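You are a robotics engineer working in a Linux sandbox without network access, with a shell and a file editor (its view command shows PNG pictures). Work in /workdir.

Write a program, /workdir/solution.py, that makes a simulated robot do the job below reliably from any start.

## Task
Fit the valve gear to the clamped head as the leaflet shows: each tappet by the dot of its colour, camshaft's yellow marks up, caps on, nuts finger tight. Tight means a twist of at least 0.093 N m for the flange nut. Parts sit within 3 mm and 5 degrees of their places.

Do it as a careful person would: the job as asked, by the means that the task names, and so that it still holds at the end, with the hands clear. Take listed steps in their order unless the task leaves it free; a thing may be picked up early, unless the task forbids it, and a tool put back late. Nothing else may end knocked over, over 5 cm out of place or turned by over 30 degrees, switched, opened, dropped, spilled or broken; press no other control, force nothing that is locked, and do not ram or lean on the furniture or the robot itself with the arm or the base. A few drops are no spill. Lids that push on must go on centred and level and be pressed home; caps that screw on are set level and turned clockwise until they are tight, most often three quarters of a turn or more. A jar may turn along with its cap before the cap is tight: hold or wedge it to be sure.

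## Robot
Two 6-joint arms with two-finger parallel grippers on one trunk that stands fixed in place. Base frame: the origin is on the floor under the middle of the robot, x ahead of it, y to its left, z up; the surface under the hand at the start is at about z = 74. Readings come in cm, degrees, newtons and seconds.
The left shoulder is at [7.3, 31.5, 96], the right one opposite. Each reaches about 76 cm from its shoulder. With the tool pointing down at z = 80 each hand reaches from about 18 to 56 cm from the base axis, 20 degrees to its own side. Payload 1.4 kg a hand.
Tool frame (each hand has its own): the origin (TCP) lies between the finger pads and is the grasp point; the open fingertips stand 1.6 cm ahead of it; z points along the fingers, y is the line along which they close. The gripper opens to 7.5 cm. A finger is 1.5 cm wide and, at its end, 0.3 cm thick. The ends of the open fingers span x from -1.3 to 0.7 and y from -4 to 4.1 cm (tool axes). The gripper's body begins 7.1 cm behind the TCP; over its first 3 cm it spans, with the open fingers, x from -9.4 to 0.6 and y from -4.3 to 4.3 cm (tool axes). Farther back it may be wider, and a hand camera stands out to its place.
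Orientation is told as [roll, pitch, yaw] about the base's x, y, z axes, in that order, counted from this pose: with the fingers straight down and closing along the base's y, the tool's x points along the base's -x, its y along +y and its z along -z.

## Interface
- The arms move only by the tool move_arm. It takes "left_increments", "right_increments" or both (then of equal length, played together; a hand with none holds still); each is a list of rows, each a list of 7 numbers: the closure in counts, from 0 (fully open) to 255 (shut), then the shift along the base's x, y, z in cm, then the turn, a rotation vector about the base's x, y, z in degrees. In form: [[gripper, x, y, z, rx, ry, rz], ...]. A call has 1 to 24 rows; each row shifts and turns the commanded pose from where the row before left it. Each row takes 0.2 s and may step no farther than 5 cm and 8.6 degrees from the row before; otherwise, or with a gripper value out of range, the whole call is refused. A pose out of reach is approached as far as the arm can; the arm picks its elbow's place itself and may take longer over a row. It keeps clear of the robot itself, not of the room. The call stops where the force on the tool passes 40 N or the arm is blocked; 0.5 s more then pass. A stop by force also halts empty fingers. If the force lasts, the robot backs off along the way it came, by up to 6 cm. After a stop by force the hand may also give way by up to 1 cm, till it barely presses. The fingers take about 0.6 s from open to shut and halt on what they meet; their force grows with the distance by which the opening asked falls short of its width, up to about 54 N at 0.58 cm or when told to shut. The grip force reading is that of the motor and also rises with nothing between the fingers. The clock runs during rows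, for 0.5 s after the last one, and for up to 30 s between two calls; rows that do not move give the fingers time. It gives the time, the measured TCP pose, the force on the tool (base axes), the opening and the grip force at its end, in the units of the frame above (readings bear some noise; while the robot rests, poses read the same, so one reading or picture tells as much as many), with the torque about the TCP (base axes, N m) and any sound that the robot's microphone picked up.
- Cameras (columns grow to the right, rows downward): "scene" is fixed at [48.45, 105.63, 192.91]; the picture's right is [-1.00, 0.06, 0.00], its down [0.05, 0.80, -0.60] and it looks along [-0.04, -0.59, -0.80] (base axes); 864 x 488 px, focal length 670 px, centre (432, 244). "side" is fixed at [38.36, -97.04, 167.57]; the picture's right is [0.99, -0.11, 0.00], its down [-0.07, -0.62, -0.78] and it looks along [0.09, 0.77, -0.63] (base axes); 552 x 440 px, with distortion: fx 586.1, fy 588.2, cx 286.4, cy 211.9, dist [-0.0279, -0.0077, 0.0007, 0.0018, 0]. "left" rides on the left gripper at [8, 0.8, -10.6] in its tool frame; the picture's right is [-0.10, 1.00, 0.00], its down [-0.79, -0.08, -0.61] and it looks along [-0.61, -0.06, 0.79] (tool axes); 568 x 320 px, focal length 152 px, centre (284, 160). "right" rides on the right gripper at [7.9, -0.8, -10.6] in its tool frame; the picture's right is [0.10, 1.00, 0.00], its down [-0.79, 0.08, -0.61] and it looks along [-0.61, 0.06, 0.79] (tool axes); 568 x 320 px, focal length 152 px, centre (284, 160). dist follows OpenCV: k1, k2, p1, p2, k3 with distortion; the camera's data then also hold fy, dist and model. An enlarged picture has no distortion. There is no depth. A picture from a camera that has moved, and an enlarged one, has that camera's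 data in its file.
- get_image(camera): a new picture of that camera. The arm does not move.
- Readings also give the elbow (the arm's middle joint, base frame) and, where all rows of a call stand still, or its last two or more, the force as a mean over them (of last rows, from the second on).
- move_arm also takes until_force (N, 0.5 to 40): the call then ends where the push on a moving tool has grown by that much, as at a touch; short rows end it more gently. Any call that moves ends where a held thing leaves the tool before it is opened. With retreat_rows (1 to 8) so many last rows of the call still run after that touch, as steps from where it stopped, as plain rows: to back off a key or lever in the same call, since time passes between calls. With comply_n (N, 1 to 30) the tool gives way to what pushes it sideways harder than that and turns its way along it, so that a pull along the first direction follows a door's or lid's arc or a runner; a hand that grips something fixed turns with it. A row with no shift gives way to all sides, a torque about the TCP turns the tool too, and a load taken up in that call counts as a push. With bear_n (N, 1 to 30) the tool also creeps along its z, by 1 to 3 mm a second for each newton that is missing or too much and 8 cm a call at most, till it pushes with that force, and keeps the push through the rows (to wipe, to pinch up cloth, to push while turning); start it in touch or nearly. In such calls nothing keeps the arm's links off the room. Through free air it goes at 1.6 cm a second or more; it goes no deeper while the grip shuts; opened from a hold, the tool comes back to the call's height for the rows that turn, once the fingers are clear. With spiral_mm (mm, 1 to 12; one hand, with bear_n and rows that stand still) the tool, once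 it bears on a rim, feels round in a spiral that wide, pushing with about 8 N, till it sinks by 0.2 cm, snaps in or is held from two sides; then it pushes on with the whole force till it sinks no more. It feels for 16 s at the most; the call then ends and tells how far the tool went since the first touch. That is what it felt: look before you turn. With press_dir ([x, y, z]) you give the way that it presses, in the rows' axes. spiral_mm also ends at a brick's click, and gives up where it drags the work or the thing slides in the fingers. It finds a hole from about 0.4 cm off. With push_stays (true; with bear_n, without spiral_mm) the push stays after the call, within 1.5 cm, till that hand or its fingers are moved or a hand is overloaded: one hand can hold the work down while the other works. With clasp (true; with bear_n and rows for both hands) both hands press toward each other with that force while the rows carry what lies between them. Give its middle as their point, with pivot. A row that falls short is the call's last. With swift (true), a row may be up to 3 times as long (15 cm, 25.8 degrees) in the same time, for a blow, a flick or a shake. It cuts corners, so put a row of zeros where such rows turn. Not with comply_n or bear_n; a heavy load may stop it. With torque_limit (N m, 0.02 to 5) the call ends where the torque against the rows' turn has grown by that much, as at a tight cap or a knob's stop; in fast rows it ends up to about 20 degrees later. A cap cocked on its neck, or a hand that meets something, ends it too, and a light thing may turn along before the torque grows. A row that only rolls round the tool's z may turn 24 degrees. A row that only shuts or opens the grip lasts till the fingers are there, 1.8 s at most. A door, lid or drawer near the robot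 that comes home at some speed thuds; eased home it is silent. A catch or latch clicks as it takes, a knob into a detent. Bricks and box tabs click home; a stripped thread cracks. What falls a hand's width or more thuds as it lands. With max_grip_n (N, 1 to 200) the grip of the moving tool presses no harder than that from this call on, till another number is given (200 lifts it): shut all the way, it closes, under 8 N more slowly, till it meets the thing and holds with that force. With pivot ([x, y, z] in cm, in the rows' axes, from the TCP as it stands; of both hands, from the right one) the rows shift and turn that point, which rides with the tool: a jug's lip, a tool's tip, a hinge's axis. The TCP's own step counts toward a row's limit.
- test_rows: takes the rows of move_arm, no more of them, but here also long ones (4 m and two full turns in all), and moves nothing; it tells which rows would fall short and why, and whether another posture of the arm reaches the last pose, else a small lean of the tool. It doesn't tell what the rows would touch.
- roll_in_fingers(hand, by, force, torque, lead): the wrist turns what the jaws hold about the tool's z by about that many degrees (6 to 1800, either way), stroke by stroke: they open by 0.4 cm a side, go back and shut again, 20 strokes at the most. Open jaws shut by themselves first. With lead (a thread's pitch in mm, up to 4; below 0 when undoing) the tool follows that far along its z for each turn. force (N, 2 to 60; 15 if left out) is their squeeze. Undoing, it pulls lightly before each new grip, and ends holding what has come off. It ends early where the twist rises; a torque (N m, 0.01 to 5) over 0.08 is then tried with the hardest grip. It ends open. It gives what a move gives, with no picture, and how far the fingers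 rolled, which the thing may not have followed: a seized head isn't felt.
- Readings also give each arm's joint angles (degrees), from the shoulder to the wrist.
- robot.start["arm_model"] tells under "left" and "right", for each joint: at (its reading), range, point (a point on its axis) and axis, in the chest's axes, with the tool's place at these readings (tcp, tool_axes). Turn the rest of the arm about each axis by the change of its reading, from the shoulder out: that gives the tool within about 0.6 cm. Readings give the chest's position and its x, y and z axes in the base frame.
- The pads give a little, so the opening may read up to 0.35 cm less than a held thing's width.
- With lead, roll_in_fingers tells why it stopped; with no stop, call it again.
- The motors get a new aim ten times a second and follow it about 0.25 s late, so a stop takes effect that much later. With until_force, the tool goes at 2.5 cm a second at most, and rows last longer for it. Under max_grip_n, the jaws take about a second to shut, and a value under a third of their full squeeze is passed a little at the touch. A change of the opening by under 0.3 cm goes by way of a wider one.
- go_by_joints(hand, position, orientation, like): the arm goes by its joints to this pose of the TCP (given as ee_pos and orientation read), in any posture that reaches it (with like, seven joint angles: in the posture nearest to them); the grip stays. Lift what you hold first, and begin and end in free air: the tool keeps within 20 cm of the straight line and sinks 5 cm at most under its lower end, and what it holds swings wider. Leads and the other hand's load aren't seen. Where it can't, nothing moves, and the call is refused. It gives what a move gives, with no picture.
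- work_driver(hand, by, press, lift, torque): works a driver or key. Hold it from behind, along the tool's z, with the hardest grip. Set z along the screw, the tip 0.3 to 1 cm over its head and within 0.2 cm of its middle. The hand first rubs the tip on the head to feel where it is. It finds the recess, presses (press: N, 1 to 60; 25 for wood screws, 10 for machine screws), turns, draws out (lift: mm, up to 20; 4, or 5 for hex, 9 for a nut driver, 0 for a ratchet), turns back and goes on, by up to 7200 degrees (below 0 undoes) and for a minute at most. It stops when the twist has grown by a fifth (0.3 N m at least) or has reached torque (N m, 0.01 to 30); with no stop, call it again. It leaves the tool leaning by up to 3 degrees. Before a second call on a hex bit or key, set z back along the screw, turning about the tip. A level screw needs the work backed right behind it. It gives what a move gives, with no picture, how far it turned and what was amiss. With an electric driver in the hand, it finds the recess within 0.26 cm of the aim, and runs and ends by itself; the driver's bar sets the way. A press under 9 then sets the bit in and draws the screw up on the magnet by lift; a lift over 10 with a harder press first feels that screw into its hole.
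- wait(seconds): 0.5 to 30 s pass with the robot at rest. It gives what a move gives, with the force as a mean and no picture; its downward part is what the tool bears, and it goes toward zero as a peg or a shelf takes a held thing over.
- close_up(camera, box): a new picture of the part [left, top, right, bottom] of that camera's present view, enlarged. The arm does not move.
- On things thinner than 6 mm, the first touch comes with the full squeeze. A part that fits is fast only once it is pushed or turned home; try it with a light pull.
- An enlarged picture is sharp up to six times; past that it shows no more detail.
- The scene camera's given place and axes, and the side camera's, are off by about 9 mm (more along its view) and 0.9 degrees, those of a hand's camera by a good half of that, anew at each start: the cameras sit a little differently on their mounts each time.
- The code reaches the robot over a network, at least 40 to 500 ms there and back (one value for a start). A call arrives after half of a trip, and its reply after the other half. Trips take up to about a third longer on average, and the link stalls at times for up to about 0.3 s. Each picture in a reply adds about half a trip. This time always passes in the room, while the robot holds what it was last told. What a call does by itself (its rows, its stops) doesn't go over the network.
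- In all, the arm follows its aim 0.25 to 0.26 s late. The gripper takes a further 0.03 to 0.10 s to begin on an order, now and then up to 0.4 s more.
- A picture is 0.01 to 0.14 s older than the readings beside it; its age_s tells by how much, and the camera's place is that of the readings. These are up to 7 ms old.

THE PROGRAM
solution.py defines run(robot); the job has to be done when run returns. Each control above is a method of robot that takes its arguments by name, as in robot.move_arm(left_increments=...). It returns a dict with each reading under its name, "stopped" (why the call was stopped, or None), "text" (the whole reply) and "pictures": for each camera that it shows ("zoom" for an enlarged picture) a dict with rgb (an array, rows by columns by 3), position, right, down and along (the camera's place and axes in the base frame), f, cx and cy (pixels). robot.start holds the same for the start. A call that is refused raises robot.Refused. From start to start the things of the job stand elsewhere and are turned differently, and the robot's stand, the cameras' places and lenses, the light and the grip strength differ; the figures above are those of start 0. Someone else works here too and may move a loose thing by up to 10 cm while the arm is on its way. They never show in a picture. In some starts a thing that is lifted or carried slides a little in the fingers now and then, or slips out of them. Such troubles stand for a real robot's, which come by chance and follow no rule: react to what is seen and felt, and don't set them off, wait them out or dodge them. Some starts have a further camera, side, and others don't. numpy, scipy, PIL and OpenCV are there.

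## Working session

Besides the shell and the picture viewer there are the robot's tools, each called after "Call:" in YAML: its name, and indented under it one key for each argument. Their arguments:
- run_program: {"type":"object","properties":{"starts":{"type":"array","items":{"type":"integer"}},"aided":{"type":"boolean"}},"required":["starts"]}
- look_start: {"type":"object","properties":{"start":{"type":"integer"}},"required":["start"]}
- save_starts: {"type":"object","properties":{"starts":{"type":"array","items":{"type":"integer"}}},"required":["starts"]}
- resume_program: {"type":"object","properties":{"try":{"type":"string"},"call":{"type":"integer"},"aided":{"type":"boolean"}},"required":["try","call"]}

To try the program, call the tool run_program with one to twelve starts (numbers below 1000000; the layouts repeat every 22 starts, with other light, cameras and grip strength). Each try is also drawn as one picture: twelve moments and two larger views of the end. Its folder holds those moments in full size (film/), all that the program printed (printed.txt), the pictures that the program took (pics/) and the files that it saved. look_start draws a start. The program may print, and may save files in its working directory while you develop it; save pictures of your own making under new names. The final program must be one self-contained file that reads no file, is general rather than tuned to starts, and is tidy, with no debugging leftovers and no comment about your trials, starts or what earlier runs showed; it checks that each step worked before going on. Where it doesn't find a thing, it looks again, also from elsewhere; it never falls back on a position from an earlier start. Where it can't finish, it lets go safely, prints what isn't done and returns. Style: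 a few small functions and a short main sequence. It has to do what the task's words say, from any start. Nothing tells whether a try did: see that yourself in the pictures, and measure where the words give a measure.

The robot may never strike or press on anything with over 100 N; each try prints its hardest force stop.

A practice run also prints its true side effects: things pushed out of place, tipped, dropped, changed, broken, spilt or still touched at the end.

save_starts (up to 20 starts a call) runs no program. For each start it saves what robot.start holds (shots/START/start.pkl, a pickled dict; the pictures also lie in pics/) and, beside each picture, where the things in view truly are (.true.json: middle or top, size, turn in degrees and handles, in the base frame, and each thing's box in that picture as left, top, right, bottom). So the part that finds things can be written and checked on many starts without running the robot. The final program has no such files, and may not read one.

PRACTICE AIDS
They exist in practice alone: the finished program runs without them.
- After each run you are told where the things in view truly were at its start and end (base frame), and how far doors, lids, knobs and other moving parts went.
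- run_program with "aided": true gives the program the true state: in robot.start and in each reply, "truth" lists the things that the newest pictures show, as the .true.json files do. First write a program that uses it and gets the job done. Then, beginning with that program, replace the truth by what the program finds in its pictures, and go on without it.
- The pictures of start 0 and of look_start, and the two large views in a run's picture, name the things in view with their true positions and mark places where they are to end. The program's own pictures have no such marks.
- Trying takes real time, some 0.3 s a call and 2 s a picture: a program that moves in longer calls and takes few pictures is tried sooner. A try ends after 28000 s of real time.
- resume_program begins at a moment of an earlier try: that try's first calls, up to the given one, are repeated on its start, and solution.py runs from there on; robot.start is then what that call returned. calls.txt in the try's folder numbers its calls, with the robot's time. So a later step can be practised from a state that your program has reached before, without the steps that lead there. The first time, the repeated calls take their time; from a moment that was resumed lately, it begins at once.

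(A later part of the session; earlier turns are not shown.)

```bash
cd /workdir && cat src/d_arm.py; cat trace_job.py; sed -n 1,110p src/e_find.py
```

```text
# ---------------------------------------------------------------- an arm with its hand and camera

FULL_OPENING = 7.5
BITE = np.array([-0.1, 0, 1.0])
ERROR_SLACK = np.array([[3, 3, 1, 1, 1, 1], [1, 1, 1, 4, 3, 3], [0.02, 0.02, 0.02, 0.06, 0.12, 0.02],
                        [0.1, 0.1, 0.1, 0.3, 0.3, 0.3]])  # of stand, joint zeros, sag per cm of lever, and hand
FRICTION_LAG = np.array([0.15, 0.28, 0.15, 0.17, 0.2, 0.2])
SIGHT_SLACK = np.array([0.06, 0.06, 0.06, 0.15, 0.15, 0.15])


class Mishap(Exception):
    """A step that didn't work."""


def close_up(robot, camera, lens, points, widest=1.0):
    """An enlarged picture round these points. The lens is a whole view of that camera, put in its present place."""
    pixels = np.clip(lens.project(points), 0, lens.size)
    size = lens.size * np.clip((np.ptp(pixels, axis=0) / lens.size).max(), 1 / 6, widest)
    corner = np.clip((pixels.min(0) + pixels.max(0) - size) / 2, 0, lens.size - size)
    return View(robot.close_up(camera=camera, box=[*corner.tolist(), *(corner + size).tolist()])["pictures"]["zoom"])


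def paced(corners, pace):
    """Joint angles, one a row, that lead through these at up to pace cm a row, more slowly near both ends."""
    fine = np.vstack([*np.linspace(corners[:-1], corners[1:], 8, endpoint=False, axis=1), corners[-1]])
    tools = links(fine)[-1]
    shifts, turns = gap(tools[:-1], tools[1:])
    from_end = np.minimum(shifts.cumsum(), shifts.sum() - shifts.cumsum())
    clock = np.r_[0, np.maximum(shifts / np.minimum(pace, 1 + 0.5 * from_end), turns / 7).cumsum()]
    ticks = np.linspace(0, clock[-1], int(clock[-1]) + 3)
    return np.stack([np.interp(ticks, clock, joint) for joint in fine.T], 1)


class Arm:
    """Moves one hand in the world frame. Each look at the deck teaches it how its readings differ from the truth.

    held is the frame of its part in the tool frame, and width how wide that is between the fingers. Another arm that
    holds the same part belongs to its team and moves along.
    """

    def __init__(self, robot, side):
        self.robot, self.side, self.stand = robot, side, pose(SHOULDERS[side])
        self.part, self.held, self.width, self.team, self.parked = None, None, 0.0, [self], False
        self.errors, self.trim, self.sights = np.zeros((4, 6)), np.zeros(6), []
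        self.note(robot.start)
        self.closure, self.load, self.aim, self.lead = 0, 0.0, self.joints, np.zeros(6)
        self.lens = View(robot.start["pictures"][side])
        self.mount = self.told_mount = inv(pose(SHOULDERS[side]) @ links(self.joints)[-1]) @ self.lens.frame

    def note(self, reply):
        rotation = Rotation.from_euler("xyz", reply[self.side + "_orientation"], degrees=True).as_matrix()
        self.joints = joints_for(pose(np.array(reply[self.side + "_ee_pos"]) - SHOULDERS[self.side], rotation) @ DOWN)
        self.opening, self.force = reply[self.side + "_opening"], np.array(reply[self.side + "_force"])

    # ---- where the tool truly is

    def modelled(self, joints, errors):
        stand, zeros, sag, hand = errors.reshape(4, 6)
        return self.stand @ frame_of(stand) @ links(joints + zeros + sag * torques(joints, HAND_MIDDLE, Z))[-1] @ frame_of(hand)

    def tools_at(self, joints):
        """The tool's true frames at these readings: the model, trimmed near the place of the latest look."""
        latest = self.sights[-1][0] if self.sights else self.joints
        nearness = np.exp(-(((joints - latest) / (15, 20, 30, 40, 40, 120)) ** 2).sum(-1, keepdims=True))
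        return self.modelled(joints, self.errors) @ frame_of(nearness * self.trim)

    def joints_at(self, tools):
        """The readings at which the tool truly has these frames."""
        to_shoulder = inv(self.stand @ frame_of(self.errors[0]))
        joints = ideal = joints_for(to_shoulder @ tools)
        for _ in range(2):
            joints = joints + ideal - joints_for(to_shoulder @ self.tools_at(joints))
        return joints

    @property
    def tool(self):
        return self.tools_at(self.joints)

    def learn(self, view):
        """Fits the model anew to all views that the deck has placed."""
        self.sights.append((self.joints, view.frame))
        joints, cameras = map(np.array, zip(*self.sights))
        from_seen = self.mount @ inv(cameras)

        def misses(errors):
            off = step_of(from_seen @ self.modelled(joints, errors)) / SIGHT_SLACK
            return np.r_[off.ravel(), errors / ERROR_SLACK.ravel()]

        self.errors = least_squares(misses, self.errors.ravel(), x_scale=ERROR_SLACK.ravel(), max_nfev=3).x.reshape(4, 6)
        self.trim = step_of(inv(self.modelled(self.joints, self.errors)) @ view.frame @ inv(self.mount))

    # ---- looking

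    def aim_lens(self):
        self.lens.frame = self.tool @ self.mount
        self.lens.screens = [(hand_shape(round(arm.opening, 1)), arm.tool) for arm in self.team]

    def look(self, points, screens=(), widest=1.0):
        """A close-up of these points."""
        self.aim_lens()
        view = close_up(self.robot, self.side, self.lens, points, widest)
        self.joints = joints_for(pose(-SHOULDERS[self.side]) @ view.frame @ inv(self.told_mount))
        self.aim_lens()
        view.frame, view.screens = self.lens.frame, self.lens.screens + list(screens)
        return view

    def sight_deck(self, screens=(), doubt=0.4):
        """Corrects the model by a look at the deck. Returns that view, or None if too little of the deck shows."""
        self.aim_lens()
        self.lens.screens += screens
        marks = np.vstack([DOTS, BOLT_HOLES])
        marks = marks[self.lens.shows(marks + 0.15 * Z) & (angle_between(self.lens.eye - marks, Z) < 68)]
        if len(marks) < 5:
            return None
        nearest = marks[np.argsort(norm(marks - self.tool[:3, 3], axis=1))[:20 if doubt > 1 else 12]]
        view = self.look(np.vstack([nearest + (1 + doubt) * way for way in (X, -X, Y, -Y)]), screens, 0.7)
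        if not place_view(view, doubt):
            return None
        self.learn(view)
        return view

    def find_fingers(self):
        """Corrects the camera's mount by the fingers' outlines. Tells how well they matched."""
        sights = []
        for opening in (FULL_OPENING, 4.6, 2.2):
            self.set_opening(opening)
            view = self.look(carry(self.tool, block((-1, 1), (-5.6, 5.6), (-1, 2.5))))
            view.frame, view.screens = self.mount, []
            sights.append((view, finger_outline(self.opening)))
        steps = combinations(*[spread(1.35, 0.15)] * 3, [0], [0], [0])
        tool, match = fit_shape(sights, np.eye(4), [0.7] * 3 + [0.3] * 3, steps=steps, cell=0.15)
        self.mount = inv(tool) @ self.mount
        return match

    # ---- moving

    def play(self, aims, **how):
        """Sends the team's motors through these joint angles, by arm and row. Tells whether they ran to the end."""
        tools = links(np.concatenate([[[arm.aim] for arm in self.team], aims], 1))[-1]
        steps = np.concatenate([np.diff(tools[..., :3, 3], axis=1), turn_of(tools[:, 1:] @ inv(tools[:, :-1]))], -1)
        pieces = int((norm(steps.reshape(-1, 2, 3), axis=-1) / (4.8, 8.3)).max()) + 1
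        steps = steps.repeat(pieces, 1) / pieces
        for first in range(0, steps.shape[1], 24):
            reply = self.robot.move_arm(**how, **{arm.side + "_increments": [[arm.closure, *step] for step in own.tolist()]
                                                  for arm, own in zip(self.team, steps[:, first:first + 24])})
            for arm, own in zip(self.team, aims):
                arm.note(reply)
                arm.aim = arm.joints + arm.bend(arm.joints, -arm.force) if reply["stopped"] or "bear_n" in how else own[-1]
            if reply["stopped"]:
                return False
        return True

    @staticmethod
    def bend(joints, force):
        """How far the aim must lie beyond the joints for the hand to push with this force."""
        return torques(joints, BITE, force) / STIFFNESS

    def aims_along(self, path, push):
        """The aims that take the joints along the path against their friction, with the load and this push."""
        leads = [self.lead]
        for step in np.diff(path, axis=0):
            leads.append(np.clip(leads[-1] + 3 * step, -FRICTION_LAG, FRICTION_LAG))
        self.lead, aims = leads[-1], path + leads + self.bend(path, self.load * Z + push)
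        return aims + np.maximum(1 - np.arange(len(aims)) / min(len(aims) - 1, 4), 0)[:, None] * (self.aim - aims[0])

    def follow(self, route, pace, push=None, rest=2):
        """Goes through a list of joint readings and rests for so many rows. Tells whether it got there.

        A move in touch with something has a push, if only a zero one. After a free one, what it missed is learnt.
        """
        paths = [paced(np.vstack([self.joints, route]), pace)]
        for mate in self.team[1:]:
            path = mate.joints_at(self.tools_at(paths[0]) @ self.held @ inv(mate.held))
            paths.append(path + np.linspace(mate.joints - path[0], 0, len(path)))
        aims = np.array([arm.aims_along(path, 0 * Z if push is None else push) for arm, path in zip(self.team, paths)])
        done = self.play(np.pad(aims[:, 1:], ((0, 0), (0, rest), (0, 0)), "edge"))
        if done and push is None:
            for arm, path in zip(self.team, paths):
                arm.aim = arm.aim + 0.7 * (arm.joints - path[-1])
        return done

    def move(self, *tools, pace=1.0, **how):
        return self.follow(self.joints_at(np.array(tools)), pace, **how)

    def glide(self, tool, within, lift=raised):
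        """Comes down to the frame in shrinking steps, each of which takes out what the last one missed."""
        up = (lift(tool, 1) - tool)[:3, 3]
        for attempt in range(4):
            if attempt:
                self.move(lift(tool, 0.5))
            for _ in range(7):
                height = (self.tool - tool)[:3, 3] @ up
                wanted = max(0.55 * height - 0.12, 0)
                if height < 0.08:
                    break
                if not self.move(lift(tool, wanted)) or (self.tool - tool)[:3, 3] @ up > wanted + 0.9:
                    raise Mishap("something was in the hand's way")
            if norm(np.cross((self.tool - tool)[:3, 3], up)) < within * (1 + attempt / 3) and height > -0.12:
                break

    def feel_round(self):
        """Bears down lightly and feels round in a spiral till what the hand holds sinks in."""
        self.play([[self.aim] * 4], bear_n=5, spiral_mm=5, press_dir=[0, 0, -1])

    def set_opening(self, opening):
        for arm in self.team:
            arm.closure = int(round(255 * np.clip(1 - opening / FULL_OPENING, 0, 1)))
        return self.play([[arm.aim] for arm in self.team])


"""Development only: runs the job with a log and annotated pictures."""
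import sys,time,os,pickle,traceback,importlib.util,shutil
sys.path.insert(0,'/workdir')
import numpy as np,cv2
np.set_printoptions(precision=2,suppress=True,linewidth=220)
RAW=[0]
class Proxy:
    def __init__(s,robot,log): s._r=robot;s.n=0;s.start=robot.start;s.Refused=robot.Refused;s.last=robot.start;s.log=log
    def __getattr__(s,k):
        if k.startswith('_'): raise AttributeError(k)
        f=getattr(s._r,k)
        def g(**kw):
            s.n+=1
            try: r=f(**kw)
            except s.Refused as e: s.log('!!REFUSED',k,e);raise
            if 'time' in r:
                s.last=r
                said=[l for l in r['text'].split('\n') if ':' not in l[:24] and 'joints allow' not in l or 'sound' in l or 'heard' in l]
                if said or r.get('stopped'): s.log('!!',r.get('stopped'),said)
            return r
        return g
def traced(robot,L,main=None,pictures=True):
    out=open('log.txt','w',buffering=1);t0=time.time();fits=[];os.makedirs('keep',exist_ok=True)
    def log(*a): print('%d %.0fs'%(R.n,R.last['time']),*a,file=out)
    R=Proxy(robot,log);L.log=log;L.RAW=RAW;L.print=lambda *a:(log('##',*a),print(R.n,*a))
    S=L.step_of;inv=np.linalg.inv
    f0=L.fit_shape
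    def fit_shape(sights,guess,*a,**k):
        F,m=f0(sights,guess,*a,**k);fits.append((sights[0],guess,F,m));del fits[:-4];return F,m
    L.fit_shape=fit_shape
    def snap(tag,fit,raw=False):
        (v,shape),g,F,m=fit
        im=(255*(v.rgb/255)**.7).astype(np.uint8)
        for u in v.project(L.edges_seen(v,shape,F)[0]): cv2.circle(im,tuple(((u-.5)*16).astype(int).tolist()),14,(255,0,0),-1,16,4)
        if pictures: cv2.imwrite(f'keep/{R.n:04d}_{tag}.jpg',im[...,::-1],[1,80])
        if raw or m<.6 or RAW[0] and tag=='measure': pickle.dump(dict(rgb=v.rgb.astype(np.uint8),f=v.f,centre=v.centre,frame=v.frame,guess=g,fit=F,screens=[(names.get(id(s),'hand'),fr) for s,fr in v.screens],shape=names.get(id(shape))),open(f'keep/{R.n:04d}_{tag}.pkl','wb'))
    names={id(getattr(L,n)):n for n in('TAPPET','CAP','NUT','CAMSHAFT','HEAD','REST','LEAFLET_STAND','TRUNK','PEDESTAL','CAPPED')}
    def wrap(owner,name,after,before=None):
        f=getattr(owner,name)
        def g(*a,**k):
            fits.clear();c=before(*a,**k) if before else None;r='RAISED'
            try: r=f(*a,**k);return r
            finally:
                try: after(r,c,*a,**k)
                except Exception: log('trace error',traceback.format_exc()[-300:])
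        setattr(owner,name,g)
    def show(tag):
        if fits: snap(tag,max(fits,key=lambda f:f[3]))
        return ' '.join('%.2f'%f[3] for f in fits)
    first=[]
    l0=L.fit_loose
    def fit_loose(*a):
        r=l0(*a);first.append(fits[-1]);return r
    L.fit_loose=fit_loose
    def measured(r,c,b,a,p,reach):
        if first: fits[:]=first[:1]
        log('  measure',r,S(inv(c)@p.frame),show('measure'),'lie',p.lie,'rival %.2f'%max([f[3] for f in first[1:]],default=0))
    wrap(L,'measure',measured,lambda b,a,p,reach:(first.clear(),p.frame)[1])
    def identified(r,c,v,kinds,pixel,blobs):
        f=max(first,key=lambda f:f[3]) if r is None or r=='RAISED' else min(first,key=lambda f:(f[0][1] is not r[0].shape,L.gap(r[0].nearest(r[0].settled(f[2]),r[1]),r[1])[1],-f[3]))
        odd=r is None or r[0].stance(r[1])[0]
        if odd or R.n>200: log('  identify',r and r[0].name,r and r[0].stance(r[1])[0],S(f[2]),'%.2f'%f[3]);snap('identify',f,True)
    wrap(L,'identify',identified,lambda *a:first.clear())
    B=L.pose(L.BITE)
    wrap(L,'refit',lambda r,c,b,a:log('  refit',r or '',S(inv(B)@a.held@inv(c)@B),show('refit'),'open',[m.opening for m in a.team]),lambda b,a:a.held.copy())
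    wrap(L,'take_bearings',lambda r,c,b,a,s:log('  bearings',('landmark '+show('landmark')) if fits else 'deck' if len(a.sights)>c[1] else 'NONE',(a.tool-c[0])[:3,3]),lambda b,a,s:(a.tool,len(a.sights)))
    wrap(L,'look_at_fit',lambda r,c,b,a,s,p:log('  seen',S(inv(s.frame)@fits[-1][2]),show('seen')))
    wrap(L,'press_home',lambda r,c,b,a,s,p:log('  felt',r if isinstance(r,str) else round(r,2)))
    wrap(L,'height_over',lambda r,c,a,f:log('  sunk',*[(S(inv(f)@m.tool@m.held),'F',m.force) for m in a.team]))
    wrap(L.Arm,'glide',lambda r,c,a,T,*x:log('  glide',r or '',R.n-c,(a.tool-T)[:3,3]),lambda *a:R.n)
    wrap(L,'pick',lambda r,c,b,p,G,firm:log('  picked',r if isinstance(r,str) else '',[a.opening for a in G]),lambda b,p,G,firm:[log(' PICK',a.side,p.kind.name,'lie',p.lie,S(p.frame),'firm' if firm else 'loose','lean %.0f'%L.angle_between((p.frame@g)[:3,2],-L.Z),a.joints_at(p.frame@g).round()) for a,g in G.items()])
    wrap(L,'put_down',lambda r,c,b,a,f:log('  put',r or ''),lambda b,a,f:log(' PUT',S(f)))
    wrap(L,'fit',lambda r,c,b,a,s,arc,f:log('  fitted',r or ''),lambda b,a,s,arc,f:log(' FIT',arc,a.joints_at(f@inv(a.held)).round()))
    wrap(L,'let_go',lambda *a:None,lambda a,o:log('  let go at',S(a.tool@a.held),a.opening,R.last[a.side+'_wrist_torque']))
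    wrap(L,'fill',lambda r,c,b,s:log('DONE' if r is True else 'FAILED',s.name,'real %.0f cpu %.0f'%(time.time()-t0,time.process_time())),lambda b,s:log('SEAT',s.name))
    wrap(L.Bench,'set_up',lambda r,c,b:log('set up',b.head,S(b.leaflet),r if isinstance(r,str) else [k.name[0] for k in r]))
    wrap(L.Bench,'survey',lambda r,c,b,k:R.n>c and log('survey',' '.join('%s%s(%.1f,%.1f)'%(p.kind.name[:3],p.lie or '',*p.frame[:2,3]) for p in b.parts if not p.fitted),'missing',[k.name for k in b.missing()]),lambda b,k:R.n)
    try: (main or L.run)(R)
    finally: log('end real %.0f cpu %.0f'%(time.time()-t0,time.process_time()))
# ---------------------------------------------------------------- kinds of parts

PLAY = 1.4  # how much wider than a part the fingers open to come round it


def pinches(tilts, aside, depth):
    """Tool frames, tilted about the way the fingers close, whose x is aside at the origin and whose tips go past it by depth."""
    return turned(-np.outer(tilts, Y)) @ DOWN @ pose(np.outer(depth - TIP, Z) - np.outer(aside, X))


def holds_at(low, tilts=np.arange(-20, 51, 5.0)):
    """Tool frames that bite on the z axis with the fingertips at the height low."""
    frames = pinches(tilts, BITE[0], TIP - BITE[2])
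    return raised(frames, low - carry(frames, FINGERTIP)[..., 2].min(1))


def yaws(angles):
    return turned(np.outer(angles, Z))


def shaft_holds(rolls, tilts):
    """Holds across the camshaft's middle journal, from either end, with the fingers midway between the lobes."""
    holds = pose(np.outer(0.04 * (tilts - 25), X)) @ holds_at(-0.65, tilts)
    return np.vstack([turned(roll * Y) @ turned(end * Z) @ holds for roll in rolls for end in (-90, 90)])


def lobe_holds(ys):
    """Holds across the lobes at these places, leaning along their noses, which point away from the robot and down."""
    return np.vstack([pose(y * Y, turn(-lean * Y) @ turn(end * Z)) @ holds_at(-0.8, np.arange(0, 41, 5.0))
                      for y in ys for lean in (25, 30, 35) for end in (-90, 90)])


def stood(frames, shape):
    """These frames shifted so that the shape rests on the bench with its middle over the origin."""
    points = carry(frames, shape.points)
    return pose(-points.min(-2) - np.ptp(points, axis=-2) / 2 * (1, 1, 0)) @ frames


class Kind:
    """What the job needs to know about one kind of part.

    It looks the same after each of its turns. It can be fitted in its firm holds; the others only serve to bring it
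    to a better place. mouth is its height over its seat where it begins to go in, let_go where it may be let go,
    and ease how far the fingers open then. Its lies are the ways it can rest: upright, a quarter turn about y away
    from that, and a further quarter turn away.
    """

    def __init__(self, name, count, shape, width, height, period, firm, mouth, let_go, ease=0.7, falls=(), others=(), weight=0.0):
        self.name, self.count, self.shape, self.weight, self.height = name, count, shape, weight, height
        self.width, self.span, self.ease = width, width + PLAY, ease
        self.period, self.turns = period, yaws(np.arange(0, 360, period))
        self.holds, self.firm = np.vstack([*firm, *others]), sum(map(len, firm))
        self.mouth, self.let_go = mouth, let_go
        self.lies = np.array([np.eye(4)] + [stood(turned(fall), shape) for fall in falls])

    def stance(self, frame):
        """The number of the lie that is nearest to this frame, and the level frame from which the part lies so."""
        stances = frame @ self.turns[:, None] @ inv(self.lies)
        way, lie = np.unravel_index(stances[..., 2, 2].argmax(), stances.shape[:2])
        return lie, levelled(stances[way, lie])

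    def ways(self, lie):
        """The turns after which a part with this lie still has it."""
        return self.turns[(self.lies[lie] @ self.turns @ inv(self.lies[lie]))[:, 2, 2] > 0.999]

    def nearest(self, frame, other):
        """Of the frames in which the part looks as in this one, the nearest to the other."""
        return frame @ self.turns[gap(frame @ self.turns, other)[1].argmin()]

    def settled(self, frame):
        """The frame in which a small part comes to rest that is let go at this one, in touch with the ground."""
        lie, stance = self.stance(frame)
        return raised(stance, carry(frame, self.shape.points)[:, 2].min() - stance[2, 3]) @ self.lies[lie]


BLACK, SILVER = (Kind(colour + " tappet", 4, TAPPET, 3.1, 2.6, 10, [holds_at(1.4)], mouth=1.7, let_go=0.6, falls=(90 * Y, 180 * Y))
                 for colour in ("black", "silver"))
CAPS = Kind("cap", 3, CAP, 1.8, 2.0, 180, [pose(x * X) @ holds_at(0.8) for x in spread(2.6, 1.3)], mouth=2.95, let_go=1.4,
            falls=(90 * Y, 180 * Y, 90 * X))
NUTS = Kind("nut", 6, NUT, 1.3, 1.34, 60, [holds_at(0.55)], mouth=0.95, let_go=0, ease=PLAY, falls=(98 * Y, 180 * Y))
SHAFT = Kind("camshaft", 1, CAMSHAFT, 2.4, 1.19, 360, [shaft_holds([0], np.arange(10, 31, 5))], mouth=2.4, let_go=0.8, ease=0.4,
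             others=[shaft_holds(range(15, 360, 15), np.array([15, 25]))], weight=12.8)
KINDS = (BLACK, SILVER, SHAFT, CAPS, NUTS)
LOBE_WIDTH, LOBE_HOLDS = 3.25, {"left": lobe_holds([11.9]), "right": lobe_holds([-6.7, -16])}


# ---------------------------------------------------------------- finding things

GOOD_MATCH, FAVOUR = 0.45, 1.15  # the least share of edges borne out, and the weight of the likelier lie
TAPPET_ENDS = [(0 * Z, -Z, True), (2.6 * Z, Z, False)]  # a spot, the way it faces, and whether it is yellow
MARKS = [(mark.mean(0), Z, True) for mark in YELLOW_MARKS]


def find_head(views):
    """The head's place in the base frame, by the two green strips on its deck, or None."""
    xs, ys = np.arange(20, 80, 0.5), np.arange(-60, 60, 0.5)
    across, along = np.meshgrid(spread(4, 0.5), spread(21, 0.5), indexing="ij")
    strips = ((np.abs(across) < 0.9) & (np.abs(along) > 1.2) & (np.abs(along) < 18)).astype(np.float32)
    found = []
    for view in views:
        green = (greenness(view.plan(xs, ys, BENCH_IN_BASE + DECK)) > 0.18).astype(np.float32)
        at, score = peak(cv2.filter2D(green, -1, (strips - strips.mean()) / strips.sum()))
        if score > 0.15:
            found.append((xs[0] + 0.5 * at[0] - DOTS[0, 0], ys[0] + 0.5 * at[1], BENCH_IN_BASE))
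    return np.median(found, axis=0) if found else None


def find_leaflet(views):
    """The frame of the leaflet, which stands behind the head."""
    guess = pose(18 * X)
```

```bash
cd /workdir && sed -n 1,30p runs/034_start49/log.txt | cut -c1-250; echo; grep -n '!!' runs/034_start*/log.txt | cut -c1-250 | head -50
```

```text
54 72s set up [42.99  4.81 74.  ] [ 19.46   3.7    0.     0.    -0.   -17.77] ['s', 'b', 'b', 's', 's', 'b', 'b', 's']
54 72s SEAT black tappet at x = 0, y = -11.9
54 72s ## black tappet at x = 0, y = -11.9: there was no free way
54 72s ## black tappet at x = 0, y = -11.9: there was no free way
54 72s ## black tappet at x = 0, y = -11.9: there was no free way
54 72s ## black tappet at x = 0, y = -11.9: there was no free way
54 72s ## black tappet at x = 0, y = -11.9: there was no free way
54 72s ## black tappet at x = 0, y = -11.9: there was no free way
54 72s ## black tappet at x = 0, y = -11.9: there was no free way
54 72s ## black tappet at x = 0, y = -11.9: there was no free way
54 72s ## black tappet at x = 0, y = -11.9: there was no free way
54 72s ## black tappet at x = 0, y = -11.9: there was no free way
54 72s ## black tappet at x = 0, y = -11.9: there was no free way
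54 72s ## black tappet at x = 0, y = -11.9: there was no free way
54 72s ## black tappet at x = 0, y = -11.9: there was no free way
54 72s ## black tappet at x = 0, y = -11.9: there was no free way
54 72s ## black tappet at x = 0, y = -11.9: there was no free way
54 72s ## black tappet at x = 0, y = -11.9: there was no free way
54 72s ## black tappet at x = 0, y = -11.9: there was no free way
54 72s ## black tappet at x = 0, y = -11.9: there was no free way
54 72s ## black tappet at x = 0, y = -11.9: there was no free way
54 72s ## black tappet at x = 0, y = -11.9: there was no free way
54 72s FAILED black tappet at x = 0, y = -11.9 real 79 cpu 7
54 72s ## Not done: black tappet at x = 0, y = -11.9; black tappet at x = 0, y = -6.7; black tappet at x = 0, y = 6.7; black tappet at x = 0, y = 11.9; silver tappet at x = 0, y = -16; silver tappet at x = 0, y = -2.6; silver tappet at x = 0, y = 2.6
54 72s end real 80 cpu 7

runs/034_start52/log.txt:110:371 643s !! None ['the right tool went since the first touch: [0.02, -0.05, 0.0]']
runs/034_start54/log.txt:77:342 546s !! None ['the left tool went since the first touch: [-0.04, 0.14, -0.05]']
runs/034_start54/log.txt:196:717 1148s !! None ['the left tool went since the first touch: [0.03, -0.09, 0.0]']
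runs/034_start58/log.txt:139:386 618s !! None ['the left tool went since the first touch: [-0.05, -0.15, -0.68]']
runs/034_start59/log.txt:130:431 779s !! stopped in row 4 (left hand): it sank and bears again, or is held from two sides; the commanded pose is now the measured one ['the left tool went since the first touch: [-0.05, 0.05, -0.85]', 'stopped in row 4
runs/034_start60/log.txt:93:297 496s !! None ['the left tool went since the first touch: [0.04, -0.1, 0.42]']
runs/034_start60/log.txt:99:331 566s !! None ['the left tool went since the first touch: [0.21, -0.08, 0.73]']
runs/034_start60/log.txt:105:345 605s !! None ['the left tool went since the first touch: [0.73, 0.09, 0.27]']
runs/034_start63/log.txt:234:608 1071s !! stopped in row 4 (left hand): it sank and bears again, or is held from two sides; the commanded pose is now the measured one ['the left tool went since the first touch: [-0.2, 0.0, -2.76]', 'stopped in row 4 
```

```bash
cd /workdir && grep -v 'glide\|bearings\|refit' runs/034_start54/log.txt | cut -c1-200 | sed -n 1,140p
```

```text
51 68s set up [56.48  1.58 74.  ] [16.85 -8.13  0.    0.    0.    6.88] ['s', 'b', 'b', 's', 's', 'b', 'b', 's']
51 68s SEAT black tappet at x = 0, y = -11.9
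60 75s   identify nut 1 [ -28.75   27.88    0.93 -134.25    3.72  116.7 ] 0.51
67 75s   identify None None [17.79 39.8  -0.02 -0.   -0.   -4.93] 0.08
69 75s   identify None None [  22.08   29.89    3.79  126.91    0.81 -126.91] 0.02
70 75s   identify None None [ 28.06  27.33   1.56  65.72  71.49 -65.72] 0.02
71 75s   identify None None [   8.87   35.96    2.02   43.79 -174.59   -0.  ] 0.15
72 75s   identify None None [  19.6    25.01    1.53  124.56    5.78 -124.56] 0.06
73 75s   identify None None [  3.52  27.05   3.79 -97.66  45.33  97.66] 0.07
74 75s   identify None None [ 17.33  12.     3.79 -98.84  44.04  98.84] 0.19
82 75s   identify None None [   8.85   36.04    2.02   45.13 -174.25   -0.  ] 0.14
88 75s   identify None None [   4.73  -59.61    1.56  101.94   40.49 -101.94] 0.01
92 75s   identify None None [  25.26   48.37    1.55 -100.31   42.38  100.31] 0.00
93 75s   identify None None [ 17.98  47.59   1.56  69.55  69.11 -69.55] 0.00
95 75s   identify None None [  12.43   43.32    3.8  -127.26    0.04  127.26] 0.01
97 75s   identify None None [17.92 40.91  0.88 89.99  1.2   1.2 ] 0.02
98 75s   identify None None [  22.09   30.02    3.79  127.08    0.43 -127.08] 0.02
99 75s   identify None None [ 28.11  27.4    1.55  68.42  69.83 -68.42] 0.02
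100 75s   identify None None [19.89 24.56 -0.01  0.    0.   90.05] 0.06
101 75s   identify None None [ 3.2  28.75 -0.07  0.   -0.   -0.  ] 0.20
122 75s   identify None None [  1.22 -21.67   2.02 176.22 -36.69  -0.  ] 0.27
125 75s   identify None None [ 29.18 -26.79   0.91  89.89   5.24   5.24] 0.23
127 75s   identify None None [ 18.89 -39.86   2.01 -60.17 169.64  -0.  ] 0.02
128 75s   identify None None [ 24.06 -37.71   3.79  33.67  85.36 -33.67] 0.02
135 75s   identify None None [ -2.89 -45.84   0.88  89.72  -8.28  -8.28] 0.08
136 75s   identify None None [ -3.92 -52.51   0.05   0.     0.     6.29] 0.81
137 75s   identify None None [ 12.18 -44.11   1.56 -12.    89.42  12.  ] 0.24
138 75s   identify None None [ 15.13 -46.94   1.54 -26.09  87.23  26.09] 0.24
144 75s   identify None None [ -3.02 -47.07  -0.02  -0.     0.    -4.58] 0.10
145 75s   identify None None [ 16.8  -22.5    0.91  65.97  74.21  74.21] 0.32
148 75s   identify None None [ 12.13 -43.99   1.55  -9.81  89.61   9.81] 0.23
149 75s   identify None None [ 15.07 -46.84   1.55 -24.32  87.59  24.32] 0.27
150 75s   identify None None [ 20.59 -38.96   1.98 160.92 -80.64   0.  ] 0.02
151 75s   identify None None [  25.98  -37.18    3.8   100.46   42.21 -100.46] 0.02
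155 75s   identify None None [  13.91   40.4     1.54  111.05   28.67 -111.05] 0.24
156 75s   identify None None [30.37 40.44  0.01 -0.   -0.   89.96] 0.07
172 230s   identify None None [  -9.33   -4.44    2.     -0.59 -180.      0.  ] 0.17
177 236s   identify None None [-2.98 29.15 -0.07 -0.    0.    0.  ] 0.77
188 252s   identify None None [  -2.33  -22.56    1.98 -125.96  128.58    0.  ] 0.28
189 252s   identify None None [  0.42 -26.97  -0.01  -0.    -0.     0.56] 0.14
190 252s   identify None None [  11.78  -43.89    1.59  125.21    4.43 -125.21] 0.20
197 270s   identify None None [-19.82  25.27  -0.17  -0.     0.     0.  ] 0.69
201 270s   identify black tappet 0 [-3.52 28.9  -0.14 -0.    0.   -0.  ] 0.69
202 270s   identify silver tappet 0 [-8.93 44.32 -0.04 -0.    0.   -0.  ] 0.72
203 270s   identify None None [  -0.56   42.22    1.54 -101.45   41.06  101.45] 0.02
209 294s   identify None None [-23.29 -37.14   2.02   7.77 179.83  -0.  ] 0.05
210 294s   identify None None [-22.02 -30.34  -0.01   0.     0.     2.91] 0.19
222 306s   identify None None [ -4.73 -53.1    3.81  64.33  72.31 -64.33] 0.22
223 306s   identify None None [ -3.89 -35.81   1.54  36.23  84.61 -36.23] 0.03
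224 306s   identify None None [  9.41 -64.09   0.92  70.14 -67.93 -67.93] 0.08
225 306s   identify None None [  12.33  -42.73    1.59  123.57    7.76 -123.57] 0.19
226 306s   identify None None [ 18.55 -38.71   0.87  89.95   3.64   3.64] 0.05
227 306s   identify None None [ 14.29 -62.9    3.83 -39.29  83.64  39.29] 0.09
233 331s   identify None None [   0.54   42.15    1.54 -102.48   39.85  102.48] 0.02
257 377s   identify None None [ 15.82 -24.14   1.98  -3.79 179.96  -0.  ] 0.31
272 407s   identify None None [ -9.12 -33.47   3.81 -34.98  84.98  34.98] 0.04
273 407s   identify None None [  0.45 -27.81   0.9    2.54 126.11 126.11] 0.13
275 407s   identify None None [ -3.72 -44.42   2.04 171.92 -53.31   0.  ] 0.11
292 445s survey cam(-17.0,0.0) nut(-2.7,-26.8) nut(0.3,-47.1) nut1(-28.8,27.9) bla(12.2,39.1) nut(-18.4,-29.7) nut(-14.8,-29.1) nut(-18.1,-37.5) nut(-13.1,-38.4) cap(14.1,-45.2) cap(-3.9,-52.5) sil(8.
292 445s  PICK left black tappet lie 0 [ -3.52  28.9   -0.14   0.     0.   170.  ] firm lean 50 [  8.  44. 107.  -6. -34.  34.]
296 454s   measure True [-1.33  0.13 -0.25  0.    0.   -0.  ] 0.65 lie 0 rival 0.65
298 457s   measure True [-0.07  0.    0.06  0.    0.    0.  ] 0.72 lie 0 rival 0.00
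303 465s   picked  [2.94]
303 465s  FIT 0 [-38.  69.  43.  21.  -1.  -0.]
327 506s   sunk (array([-0.58,  0.3 ,  1.26,  0.95,  1.67,  0.03]), 'F', array([ 0.6, -1.4, -0.5]))
341 528s   sunk (array([-0.54,  0.38,  1.64,  0.98,  1.92, -0.01]), 'F', array([ 2.2, -1.2,  0.9]))
342 546s !! None ['the left tool went since the first touch: [-0.04, 0.14, -0.05]']
342 546s   sunk (array([-0.89,  0.1 ,  0.49,  4.49,  5.49, -2.22]), 'F', array([-9. ,  3.5,  6.8]))
342 546s   let go at [  0.86 -12.16   6.89  -7.47   7.29 167.47] 2.94 [0.02, -0.1, 0.07]
354 566s   felt 0.25
356 566s   seen [  0.07   0.03   0.5    1.16  -0.07 166.59] 0.61
356 566s   fitted RAISED
356 566s ## black tappet at x = 0, y = -11.9: it didn't sit down
357 569s  PICK right black tappet lie 0 [  0.07 -11.87   6.9    1.16  -0.07 166.59] firm lean 29 [ 21.  53.  62.  38. -13.  23.]
363 583s   measure True [ 0.4   0.25 -0.07 -0.04  0.79 -0.  ] 0.89 lie 0 rival 0.85
367 589s   measure True [ 0.03 -0.1  -0.17  0.    0.   -0.  ] 0.70 lie 0 rival 0.59
369 592s   measure True [-0.34 -0.05 -0.24  0.    0.    0.  ] 0.79 lie 0 rival 0.00
402 643s   picked  [2.94]
402 643s  FIT 0 [ 17.  53.  61.  40.  14. -30.]
417 664s   sunk (array([-0.23, -0.07,  0.61,  0.06,  0.43,  0.42]), 'F', array([ 0.2,  0.9, -0.1]))
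417 664s   let go at [   0.13  -11.69    7.01    0.55    0.11 -139.58] 2.94 [0.02, 0.03, -0.02]
431 686s   felt -0.07
433 686s   seen [   0.01   -0.01    0.01   -0.61   -0.12 -139.58] 0.83
433 686s   fitted 
433 686s DONE black tappet at x = 0, y = -11.9 real 964 cpu 176
433 686s SEAT black tappet at x = 0, y = -6.7
433 686s  PICK left black tappet lie 0 [-20.25  32.31  -0.19   0.     0.   170.  ] firm lean 45 [ 20.  28. 130.  16. -43.  75.]
437 698s   measure RAISED [0. 0. 0. 0. 0. 0.] 0.11 lie 0 rival 0.00
437 698s   picked RAISED [4.53]
437 698s ## black tappet at x = 0, y = -6.7: it wasn't where it had been seen
442 705s   identify nut 1 [ -28.14   31.65    0.93 -134.9     2.22  117.27] 0.57
443 705s   identify nut 1 [ -29.48   23.54    0.9  -135.21    1.51  117.54] 0.53
445 705s   identify None None [   8.62   36.49    2.05   10.75 -179.68    0.  ] 0.15
446 705s   identify None None [ 3.71 29.09 -0.05  0.   -0.   -0.  ] 0.07
451 705s   identify None None [ 17.7   38.97   0.88   2.31 126.22 126.22] 0.03
453 705s   identify None None [ 20.98  30.9    3.78  69.28  69.28 -69.28] 0.02
454 705s   identify None None [  27.12   24.11    3.78  126.93    0.78 -126.93] 0.02
456 705s   identify None None [19.89 24.96 -0.   -0.    0.   90.06] 0.07
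457 705s   identify None None [ 3.6  29.01 -0.05  0.   -0.   -0.  ] 0.10
458 705s   identify None None [ 17.47  12.11   3.8  -98.41  44.51  98.41] 0.20
465 705s   identify None None [ 24.66  49.3    0.91  39.44 102.82 102.82] 0.00
467 705s   identify None None [  18.12   46.34    0.91    1.77 -126.47 -126.47] 0.00
469 705s   identify None None [17.8  40.92  0.88 89.98 -2.3  -2.3 ] 0.03
470 705s   identify None None [ 20.98  30.6    3.79  69.3   69.27 -69.3 ] 0.02
471 705s   identify None None [ 28.59  24.58   1.55 -69.37  69.23  69.37] 0.02
472 705s   identify None None [19.89 24.62 -0.01 -0.    0.   89.96] 0.06
473 705s   identify None None [ 3.48 28.98 -0.06  0.   -0.   -0.  ] 0.12
485 705s   identify None None [  -7.19  -50.53    1.55 -100.51   42.15  100.51] 0.25
487 705s   identify None None [  3.07 -61.27   0.9   70.71  67.01  67.01] 0.01
504 705s   identify None None [  13.9    40.38    1.54  110.78   29.05 -110.78] 0.23
505 705s   identify None None [20.   39.41 -0.04  0.   -0.   48.77] 0.03
506 705s   identify None None [29.31 40.66  0.91 70.02 68.12 68.12] 0.07
516 705s   identify None None [   1.34  -21.65    2.02 -176.31   36.27    0.  ] 0.28
518 705s   identify None None [  -0.84  -30.71    2.04 -143.46  108.72    0.  ] 0.10
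520 705s   identify None None [ 16.93 -23.67   0.89  65.95  74.23  74.23] 0.31
521 705s   identify None None [ 29.02 -26.81   0.91  89.89   5.24   5.24] 0.23
522 705s   identify None None [ 12.17 -44.07   1.56 -11.35  89.48  11.35] 0.24
523 705s   identify None None [ 14.95 -46.63   1.56 -22.98  87.85  22.98] 0.28
524 705s   identify None None [ 18.17 -39.17   0.9   86.43  29.57  29.57] 0.02
525 705s   identify None None [  25.96  -37.24    3.8   100.26   42.43 -100.26] 0.02
529 705s   identify None None [ -0.19 -31.01   0.02  -0.    -0.   116.87] 0.09
530 705s   identify None None [ 12.17 -44.14   1.55 -11.74  89.44  11.74] 0.24
531 705s   identify None None [ 15.05 -46.84   1.55 -24.12  87.63  24.12] 0.25
533 705s   identify None None [-11.34 -39.27   1.59   2.77  89.97  -2.77] 0.17
540 705s   identify None None [ -2.69 -52.59   1.57  61.43  73.96 -61.43] 0.21
542 705s   identify None None [ 12.18 -44.18   1.55 -11.84  89.43  11.84] 0.24
543 705s   identify None None [ 14.84 -46.43   1.55 -21.48  88.13  21.48] 0.27
544 705s   identify None None [  19.14  -40.53    0.91   35.83 -105.74 -105.74] 0.02
545 705s   identify None None [ 24.92 -37.12   3.79  70.39  68.57 -70.39] 0.02
546 705s   identify None None [ 14.97 -46.68   1.56 -23.63  87.73  23.63] 0.24
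553 854s   identify None None [-19.75  25.38  -0.16   0.     0.     0.  ] 0.68
554 854s   identify None None [-22.88  29.38  -0.    -0.    -0.   132.  ] 0.22
555 854s   identify None None [ -21.01   45.36    2.01   85.94 -158.16    0.  ] 0.01
556 854s   identify black tappet 0 [-14.96  35.97  -0.17  -0.    -0.    -0.  ] 0.68
558 854s   identify None None [  -1.38   44.52    1.52  102.72   39.55 -102.72] 0.03
571 884s   identify None None [-0.86 43.55  0.89 65.38 75.04 75.04] 0.02
585 908s   identify None None [ -1.11 -37.18   0.9   82.83 -41.65 -41.65] 0.04
586 908s   identify None None [ -2.22 -22.52  -0.     0.     0.     8.  ] 0.34
587 908s   identify None None [ -0.86 -44.39   0.89  53.37  89.69  89.69] 0.11
589 908s   identify None None [  11.91  -42.52    2.59   -0.   -180.      0.  ] 0.23
```

```bash
cd /workdir && sed -n 62,112p runs/034_start54/log.txt | cut -c1-400; ls runs/034_start54 runs/034_start54/pics | head -30; grep -v 'identify' runs/034_start54/log.txt | grep -v 'glide\|bearings\|refit' | cut -c1-600 | sed -n 36,110p
```

```text
298 457s   measure True [-0.07  0.    0.06  0.    0.    0.  ] 0.72 lie 0 rival 0.00
301 462s   glide  3 [-0.09 -0.03  0.03]
303 465s   picked  [2.94]
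303 465s  FIT 0 [-38.  69.  43.  21.  -1.  -0.]
306 474s   bearings NONE [ 0.04  0.01 -0.03]
307 474s   refit  [-0.05 -0.01 -0.04  0.27  0.15 -0.09] 0.72 0.72 open [2.94]
312 482s   glide  5 [0.05 0.05 0.  ]
312 482s   bearings NONE [0. 0. 0.]
313 482s   refit  [-0.02  0.    0.02 -0.14 -0.14  0.04] 0.75 0.70 open [2.94]
325 501s   glide  12 [-0.08 -0.1   0.07]
327 506s   sunk (array([-0.58,  0.3 ,  1.26,  0.95,  1.67,  0.03]), 'F', array([ 0.6, -1.4, -0.5]))
329 509s   bearings NONE [0. 0. 0.]
330 509s   refit  [-0.02 -0.    0.02 -0.01 -0.13  0.04] 0.71 0.71 open [2.94]
339 523s   glide  9 [-0.01 -0.05  0.05]
341 528s   sunk (array([-0.54,  0.38,  1.64,  0.98,  1.92, -0.01]), 'F', array([ 2.2, -1.2,  0.9]))
342 546s !! None ['the left tool went since the first touch: [-0.04, 0.14, -0.05]']
342 546s   sunk (array([-0.89,  0.1 ,  0.49,  4.49,  5.49, -2.22]), 'F', array([-9. ,  3.5,  6.8]))
342 546s   let go at [  0.86 -12.16   6.89  -7.47   7.29 167.47] 2.94 [0.02, -0.1, 0.07]
348 555s   bearings NONE [ 0.02  0.04 -0.02]
350 558s   glide  2 [ 0.06  0.11 -0.05]
354 566s   felt 0.25
355 566s   bearings NONE [ 0.02  0.   -0.03]
356 566s   seen [  0.07   0.03   0.5    1.16  -0.07 166.59] 0.61
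356 566s   fitted RAISED
356 566s ## black tappet at x = 0, y = -11.9: it didn't sit down
357 569s  PICK right black tappet lie 0 [  0.07 -11.87   6.9    1.16  -0.07 166.59] firm lean 29 [ 21.  53.  62.  38. -13.  23.]
363 583s   measure True [ 0.4   0.25 -0.07 -0.04  0.79 -0.  ] 0.89 lie 0 rival 0.85
367 589s   measure True [ 0.03 -0.1  -0.17  0.    0.   -0.  ] 0.70 lie 0 rival 0.59
369 592s   measure True [-0.34 -0.05 -0.24  0.    0.    0.  ] 0.79 lie 0 rival 0.00
400 640s   glide  31 [-0.32 -0.13  0.12]
402 643s   picked  [2.94]
402 643s  FIT 0 [ 17.  53.  61.  40.  14. -30.]
404 646s   bearings deck [-0.1   0.1   0.06]
405 646s   refit  [ 0.01  0.01  0.32  0.37  0.09 -0.15] 0.74 0.75 open [2.94]
406 648s   glide  1 [ 0.03 -0.06  0.06]
407 648s   bearings deck [-0.05  0.04  0.04]
408 648s   refit  [-0.04  0.02  0.06  0.15 -0.28 -0.22] 0.74 0.75 open [2.94]
415 660s   glide  7 [-0.09 -0.06 -0.07]
417 664s   sunk (array([-0.23, -0.07,  0.61,  0.06,  0.43,  0.42]), 'F', array([ 0.2,  0.9, -0.1]))
417 664s   let go at [   0.13  -11.69    7.01    0.55    0.11 -139.58] 2.94 [0.02, 0.03, -0.02]
423 672s   bearings deck [ 0.1  -0.23  0.09]
427 679s   glide  4 [ 0.02 -0.02  0.04]
431 686s   felt -0.07
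432 686s   bearings deck [-0.07  0.12 -0.03]
433 686s   seen [   0.01   -0.01    0.01   -0.61   -0.12 -139.58] 0.83
433 686s   fitted 
433 686s DONE black tappet at x = 0, y = -11.9 real 964 cpu 176
433 686s SEAT black tappet at x = 0, y = -6.7
433 686s  PICK left black tappet lie 0 [-20.25  32.31  -0.19   0.     0.   170.  ] firm lean 45 [ 20.  28. 130.  16. -43.  75.]
437 698s   measure RAISED [0. 0. 0. 0. 0. 0.] 0.11 lie 0 rival 0.00
437 698s   picked RAISED [4.53]
runs/034_start54:
calls.txt
film
film.png
keep
log.txt
pics
printed.txt
solution.py

runs/034_start54/pics:
000_left.json
000_left.png
000_right.json
000_right.png
000_scene.json
000_scene.png
000_side.json
000_side.png
003_zoom.json
003_zoom.png
004_zoom.json
004_zoom.png
006_zoom.json
006_zoom.png
007_zoom.json
007_zoom.png
009_zoom.json
009_zoom.png
011_zoom.json
674 1059s  PICK left black tappet lie 0 [-14.96  35.97  -0.17   0.     0.   170.  ] firm lean 45 [ 22.  33. 120.  13. -41.  64.]
678 1068s   measure True [-0.98  0.23 -0.35  0.    0.    0.  ] 0.64 lie 0 rival 0.64
680 1071s   measure True [-0.05  0.01  0.    0.    0.   -0.  ] 0.70 lie 0 rival 0.00
685 1080s   picked  [2.94]
685 1080s  FIT 0 [-34.  63.  51.  24.  -4.   3.]
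703 1110s   sunk (array([-0.43,  0.4 ,  1.53,  1.09,  1.59, -0.01]), 'F', array([0. , 0.8, 0.3]))
716 1129s   sunk (array([-0.49,  0.32,  1.4 ,  1.1 ,  1.34,  0.14]), 'F', array([ 1. , -1.6,  0.2]))
717 1148s !! None ['the left tool went since the first touch: [0.03, -0.09, 0.0]']
717 1148s   sunk (array([-0.47,  0.81,  0.62,  2.22,  4.27, -2.33]), 'F', array([0.5, 1.7, 7.3]))
717 1148s   let go at [  0.47  -7.51   7.02  -6.62   3.43 177.51] 2.94 [-0.07, 0.09, -0.06]
733 1174s   felt 0.02
735 1174s   seen [  0.03  -0.02   0.02   0.55  -0.5  177.92] 0.76
735 1174s   fitted 
735 1174s DONE black tappet at x = 0, y = -6.7 real 1851 cpu 361
735 1174s SEAT black tappet at x = 0, y = 6.7
735 1174s  PICK left black tappet lie 0 [ 12.18  39.14  -0.04   0.     0.   170.  ] firm lean 45 [ 7. 75. 43. 20.  3. -3.]
738 1181s   measure True [-0.34 -0.29 -0.07  0.    0.   -0.  ] 0.68 lie 0 rival 0.66
740 1184s   measure True [-0.11  0.23  0.06  0.    0.    0.  ] 0.72 lie 0 rival 0.00
745 1193s   picked  [2.94]
745 1193s  FIT 0 [-24.  47.  82.   9.   3.  -5.]
759 1215s   sunk (array([-0.3 , -0.08,  1.27, -0.29,  0.52, -0.2 ]), 'F', array([-1.7,  1.1,  1.4]))
772 1234s   sunk (array([-0.22, -0.03,  0.81, -0.23,  0.62, -0.03]), 'F', array([ 1. , -0.6,  1. ]))
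772 1234s   sunk (array([-0.22, -0.03,  0.81, -0.23,  0.62, -0.03]), 'F', array([ 1. , -0.6,  1. ]))
772 1234s   let go at [  0.19   6.59   7.21  -0.86  -0.01 139.97] 2.94 [0.05, 0.07, 0.02]
789 1261s   felt 0.06
791 1261s   seen [  0.02  -0.     0.01   0.94  -0.06 139.89] 0.75
791 1261s   fitted 
791 1261s DONE black tappet at x = 0, y = 6.7 real 1934 cpu 364
791 1261s SEAT black tappet at x = 0, y = 11.9
1016 1598s survey cam(-17.0,0.0) nut(-2.7,-26.8) nut(0.3,-47.1) nut1(-28.8,27.9) nut(-18.4,-29.7) nut(-14.8,-29.1) nut(-18.1,-37.5) nut(-13.1,-38.4) cap(14.1,-45.2) cap(-3.9,-52.5) sil(8.0,23.8) sil(-15.4,30.9) sil(-8.9,44.3) nut1(-28.1,31.7) nut1(-29.5,23.5) bla(-19.3,25.4) missing ['silver tappet', 'cap']
1016 1598s  PICK left black tappet lie 0 [-19.35  25.42  -0.1    0.     0.   170.  ] firm lean 25 [ -3.  29. 122.  23. -22.  64.]
1020 1606s   measure True [ 0.    0.11 -0.03  0.    0.   -0.  ] 0.62 lie 0 rival 0.62
1022 1609s   measure True [-0.1   0.16 -0.1   0.    0.    0.  ] 0.66 lie 0 rival 0.00
1028 1620s   picked  [2.94]
1028 1620s  FIT 0 [-19.  61.  47.  50.   0.  -0.]
1049 1652s   sunk (array([-0.06,  0.22,  0.5 ,  0.48,  0.2 ,  0.04]), 'F', array([ 2. , -1.3, -0.5]))
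1049 1652s   let go at [   0.19   11.78    6.9     0.46   -0.5  -139.95] 2.94 [0.03, 0.01, -0.04]
1064 1677s   felt 0.03
1066 1677s   seen [   0.02   -0.      0.01   -0.74    0.58 -139.95] 0.79
1066 1677s   fitted 
1066 1677s DONE black tappet at x = 0, y = 11.9 real 2382 cpu 527
1066 1677s SEAT silver tappet at x = 0, y = -16
1066 1677s  PICK left silver tappet lie 0 [-15.44  30.9   -0.09   0.     0.   170.  ] firm lean 5 [ 1. 43. 96. 39.  1. -0.]
1069 1685s   measure True [-0.45 -0.35  0.01  0.    0.    0.  ] 0.65 lie 0 rival 0.67
1071 1688s   measure True [-0.06 -0.01 -0.01  0.    0.   -0.  ] 0.67 lie 0 rival 0.00
1077 1698s   picked  [2.94]
1077 1698s  PUT [-23.  18.   0.   0.   0.  80.]
1084 1712s   let go at [-23.02  18.03  -0.09   0.04   0.16  80.01] 2.94 [0.05, -0.06, 0.05]
1087 1717s   put 
1087 1717s  PICK right silver tappet lie 0 [ -23.     18.05    0.     -0.     -0.   -110.  ] firm lean 30 [ 61.  59.  66.  26. -11.  19.]
1092 1732s   measure True [-0.33  0.07  0.12  0.    0.    0.  ] 0.67 lie 0 rival 0.64
1094 1735s   measure True [ 0.    0.21 -0.01  0.    0.    0.  ] 0.67 lie 0 rival 0.00
1099 1743s   picked  [2.94]
1099 1743s  FIT 0 [ 20.  58.  53.  53. -27.  56.]
1113 1766s   sunk (array([-0.06, -0.09,  0.64, -0.41,  0.42, -0.03]), 'F', array([0.2, 0.1, 0.6]))
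1113 1766s   let go at [  0.08 -15.92   7.04  -0.67  -0.55 169.97] 2.94 [0.0, 0.01, -0.02]
1129 1791s   felt -0.09
1131 1791s   seen [  0.03  -0.    -0.01   0.42   0.24 169.91] 0.67
1131 1791s   fitted 
1131 1791s DONE silver tappet at x = 0, y = -16 real 2445 cpu 535
1131 1791s SEAT silver tappet at x = 0, y = -2.6
1131 1791s ## silver tappet at x = 0, y = -2.6: no hand could reach one
1132 1814s ## silver tappet at x = 0, y = -2.6: no hand could reach one
1132 1814s ## silver tappet at x = 0, y = -2.6: no hand could reach one
1132 1814s ## silver tappet at x = 0, y = -2.6: no hand could reach one
1132 1814s ## silver tappet at x = 0, y = -2.6: no hand could reach one
1132 1814s ## silver tappet at x = 0, y = -2.6: no hand could reach one
1132 1814s ## silver tappet at x = 0, y = -2.6: no hand could reach one
1132 1814s ## silver tappet at x = 0, y = -2.6: no hand could reach one
1132 1814s ## silver tappet at x = 0, y = -2.6: no hand could reach one
1132 1814s ## silver tappet at x = 0, y = -2.6: no hand could reach one
1132 1814s ## silver tappet at x = 0, y = -2.6: no hand could reach one
1132 1814s ## silver tappet at x = 0, y = -2.6: no hand could reach one
1132 1814s ## silver tappet at x = 0, y = -2.6: no hand could reach one
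1132 1814s ## silver tappet at x = 0, y = -2.6: no hand could reach one
```

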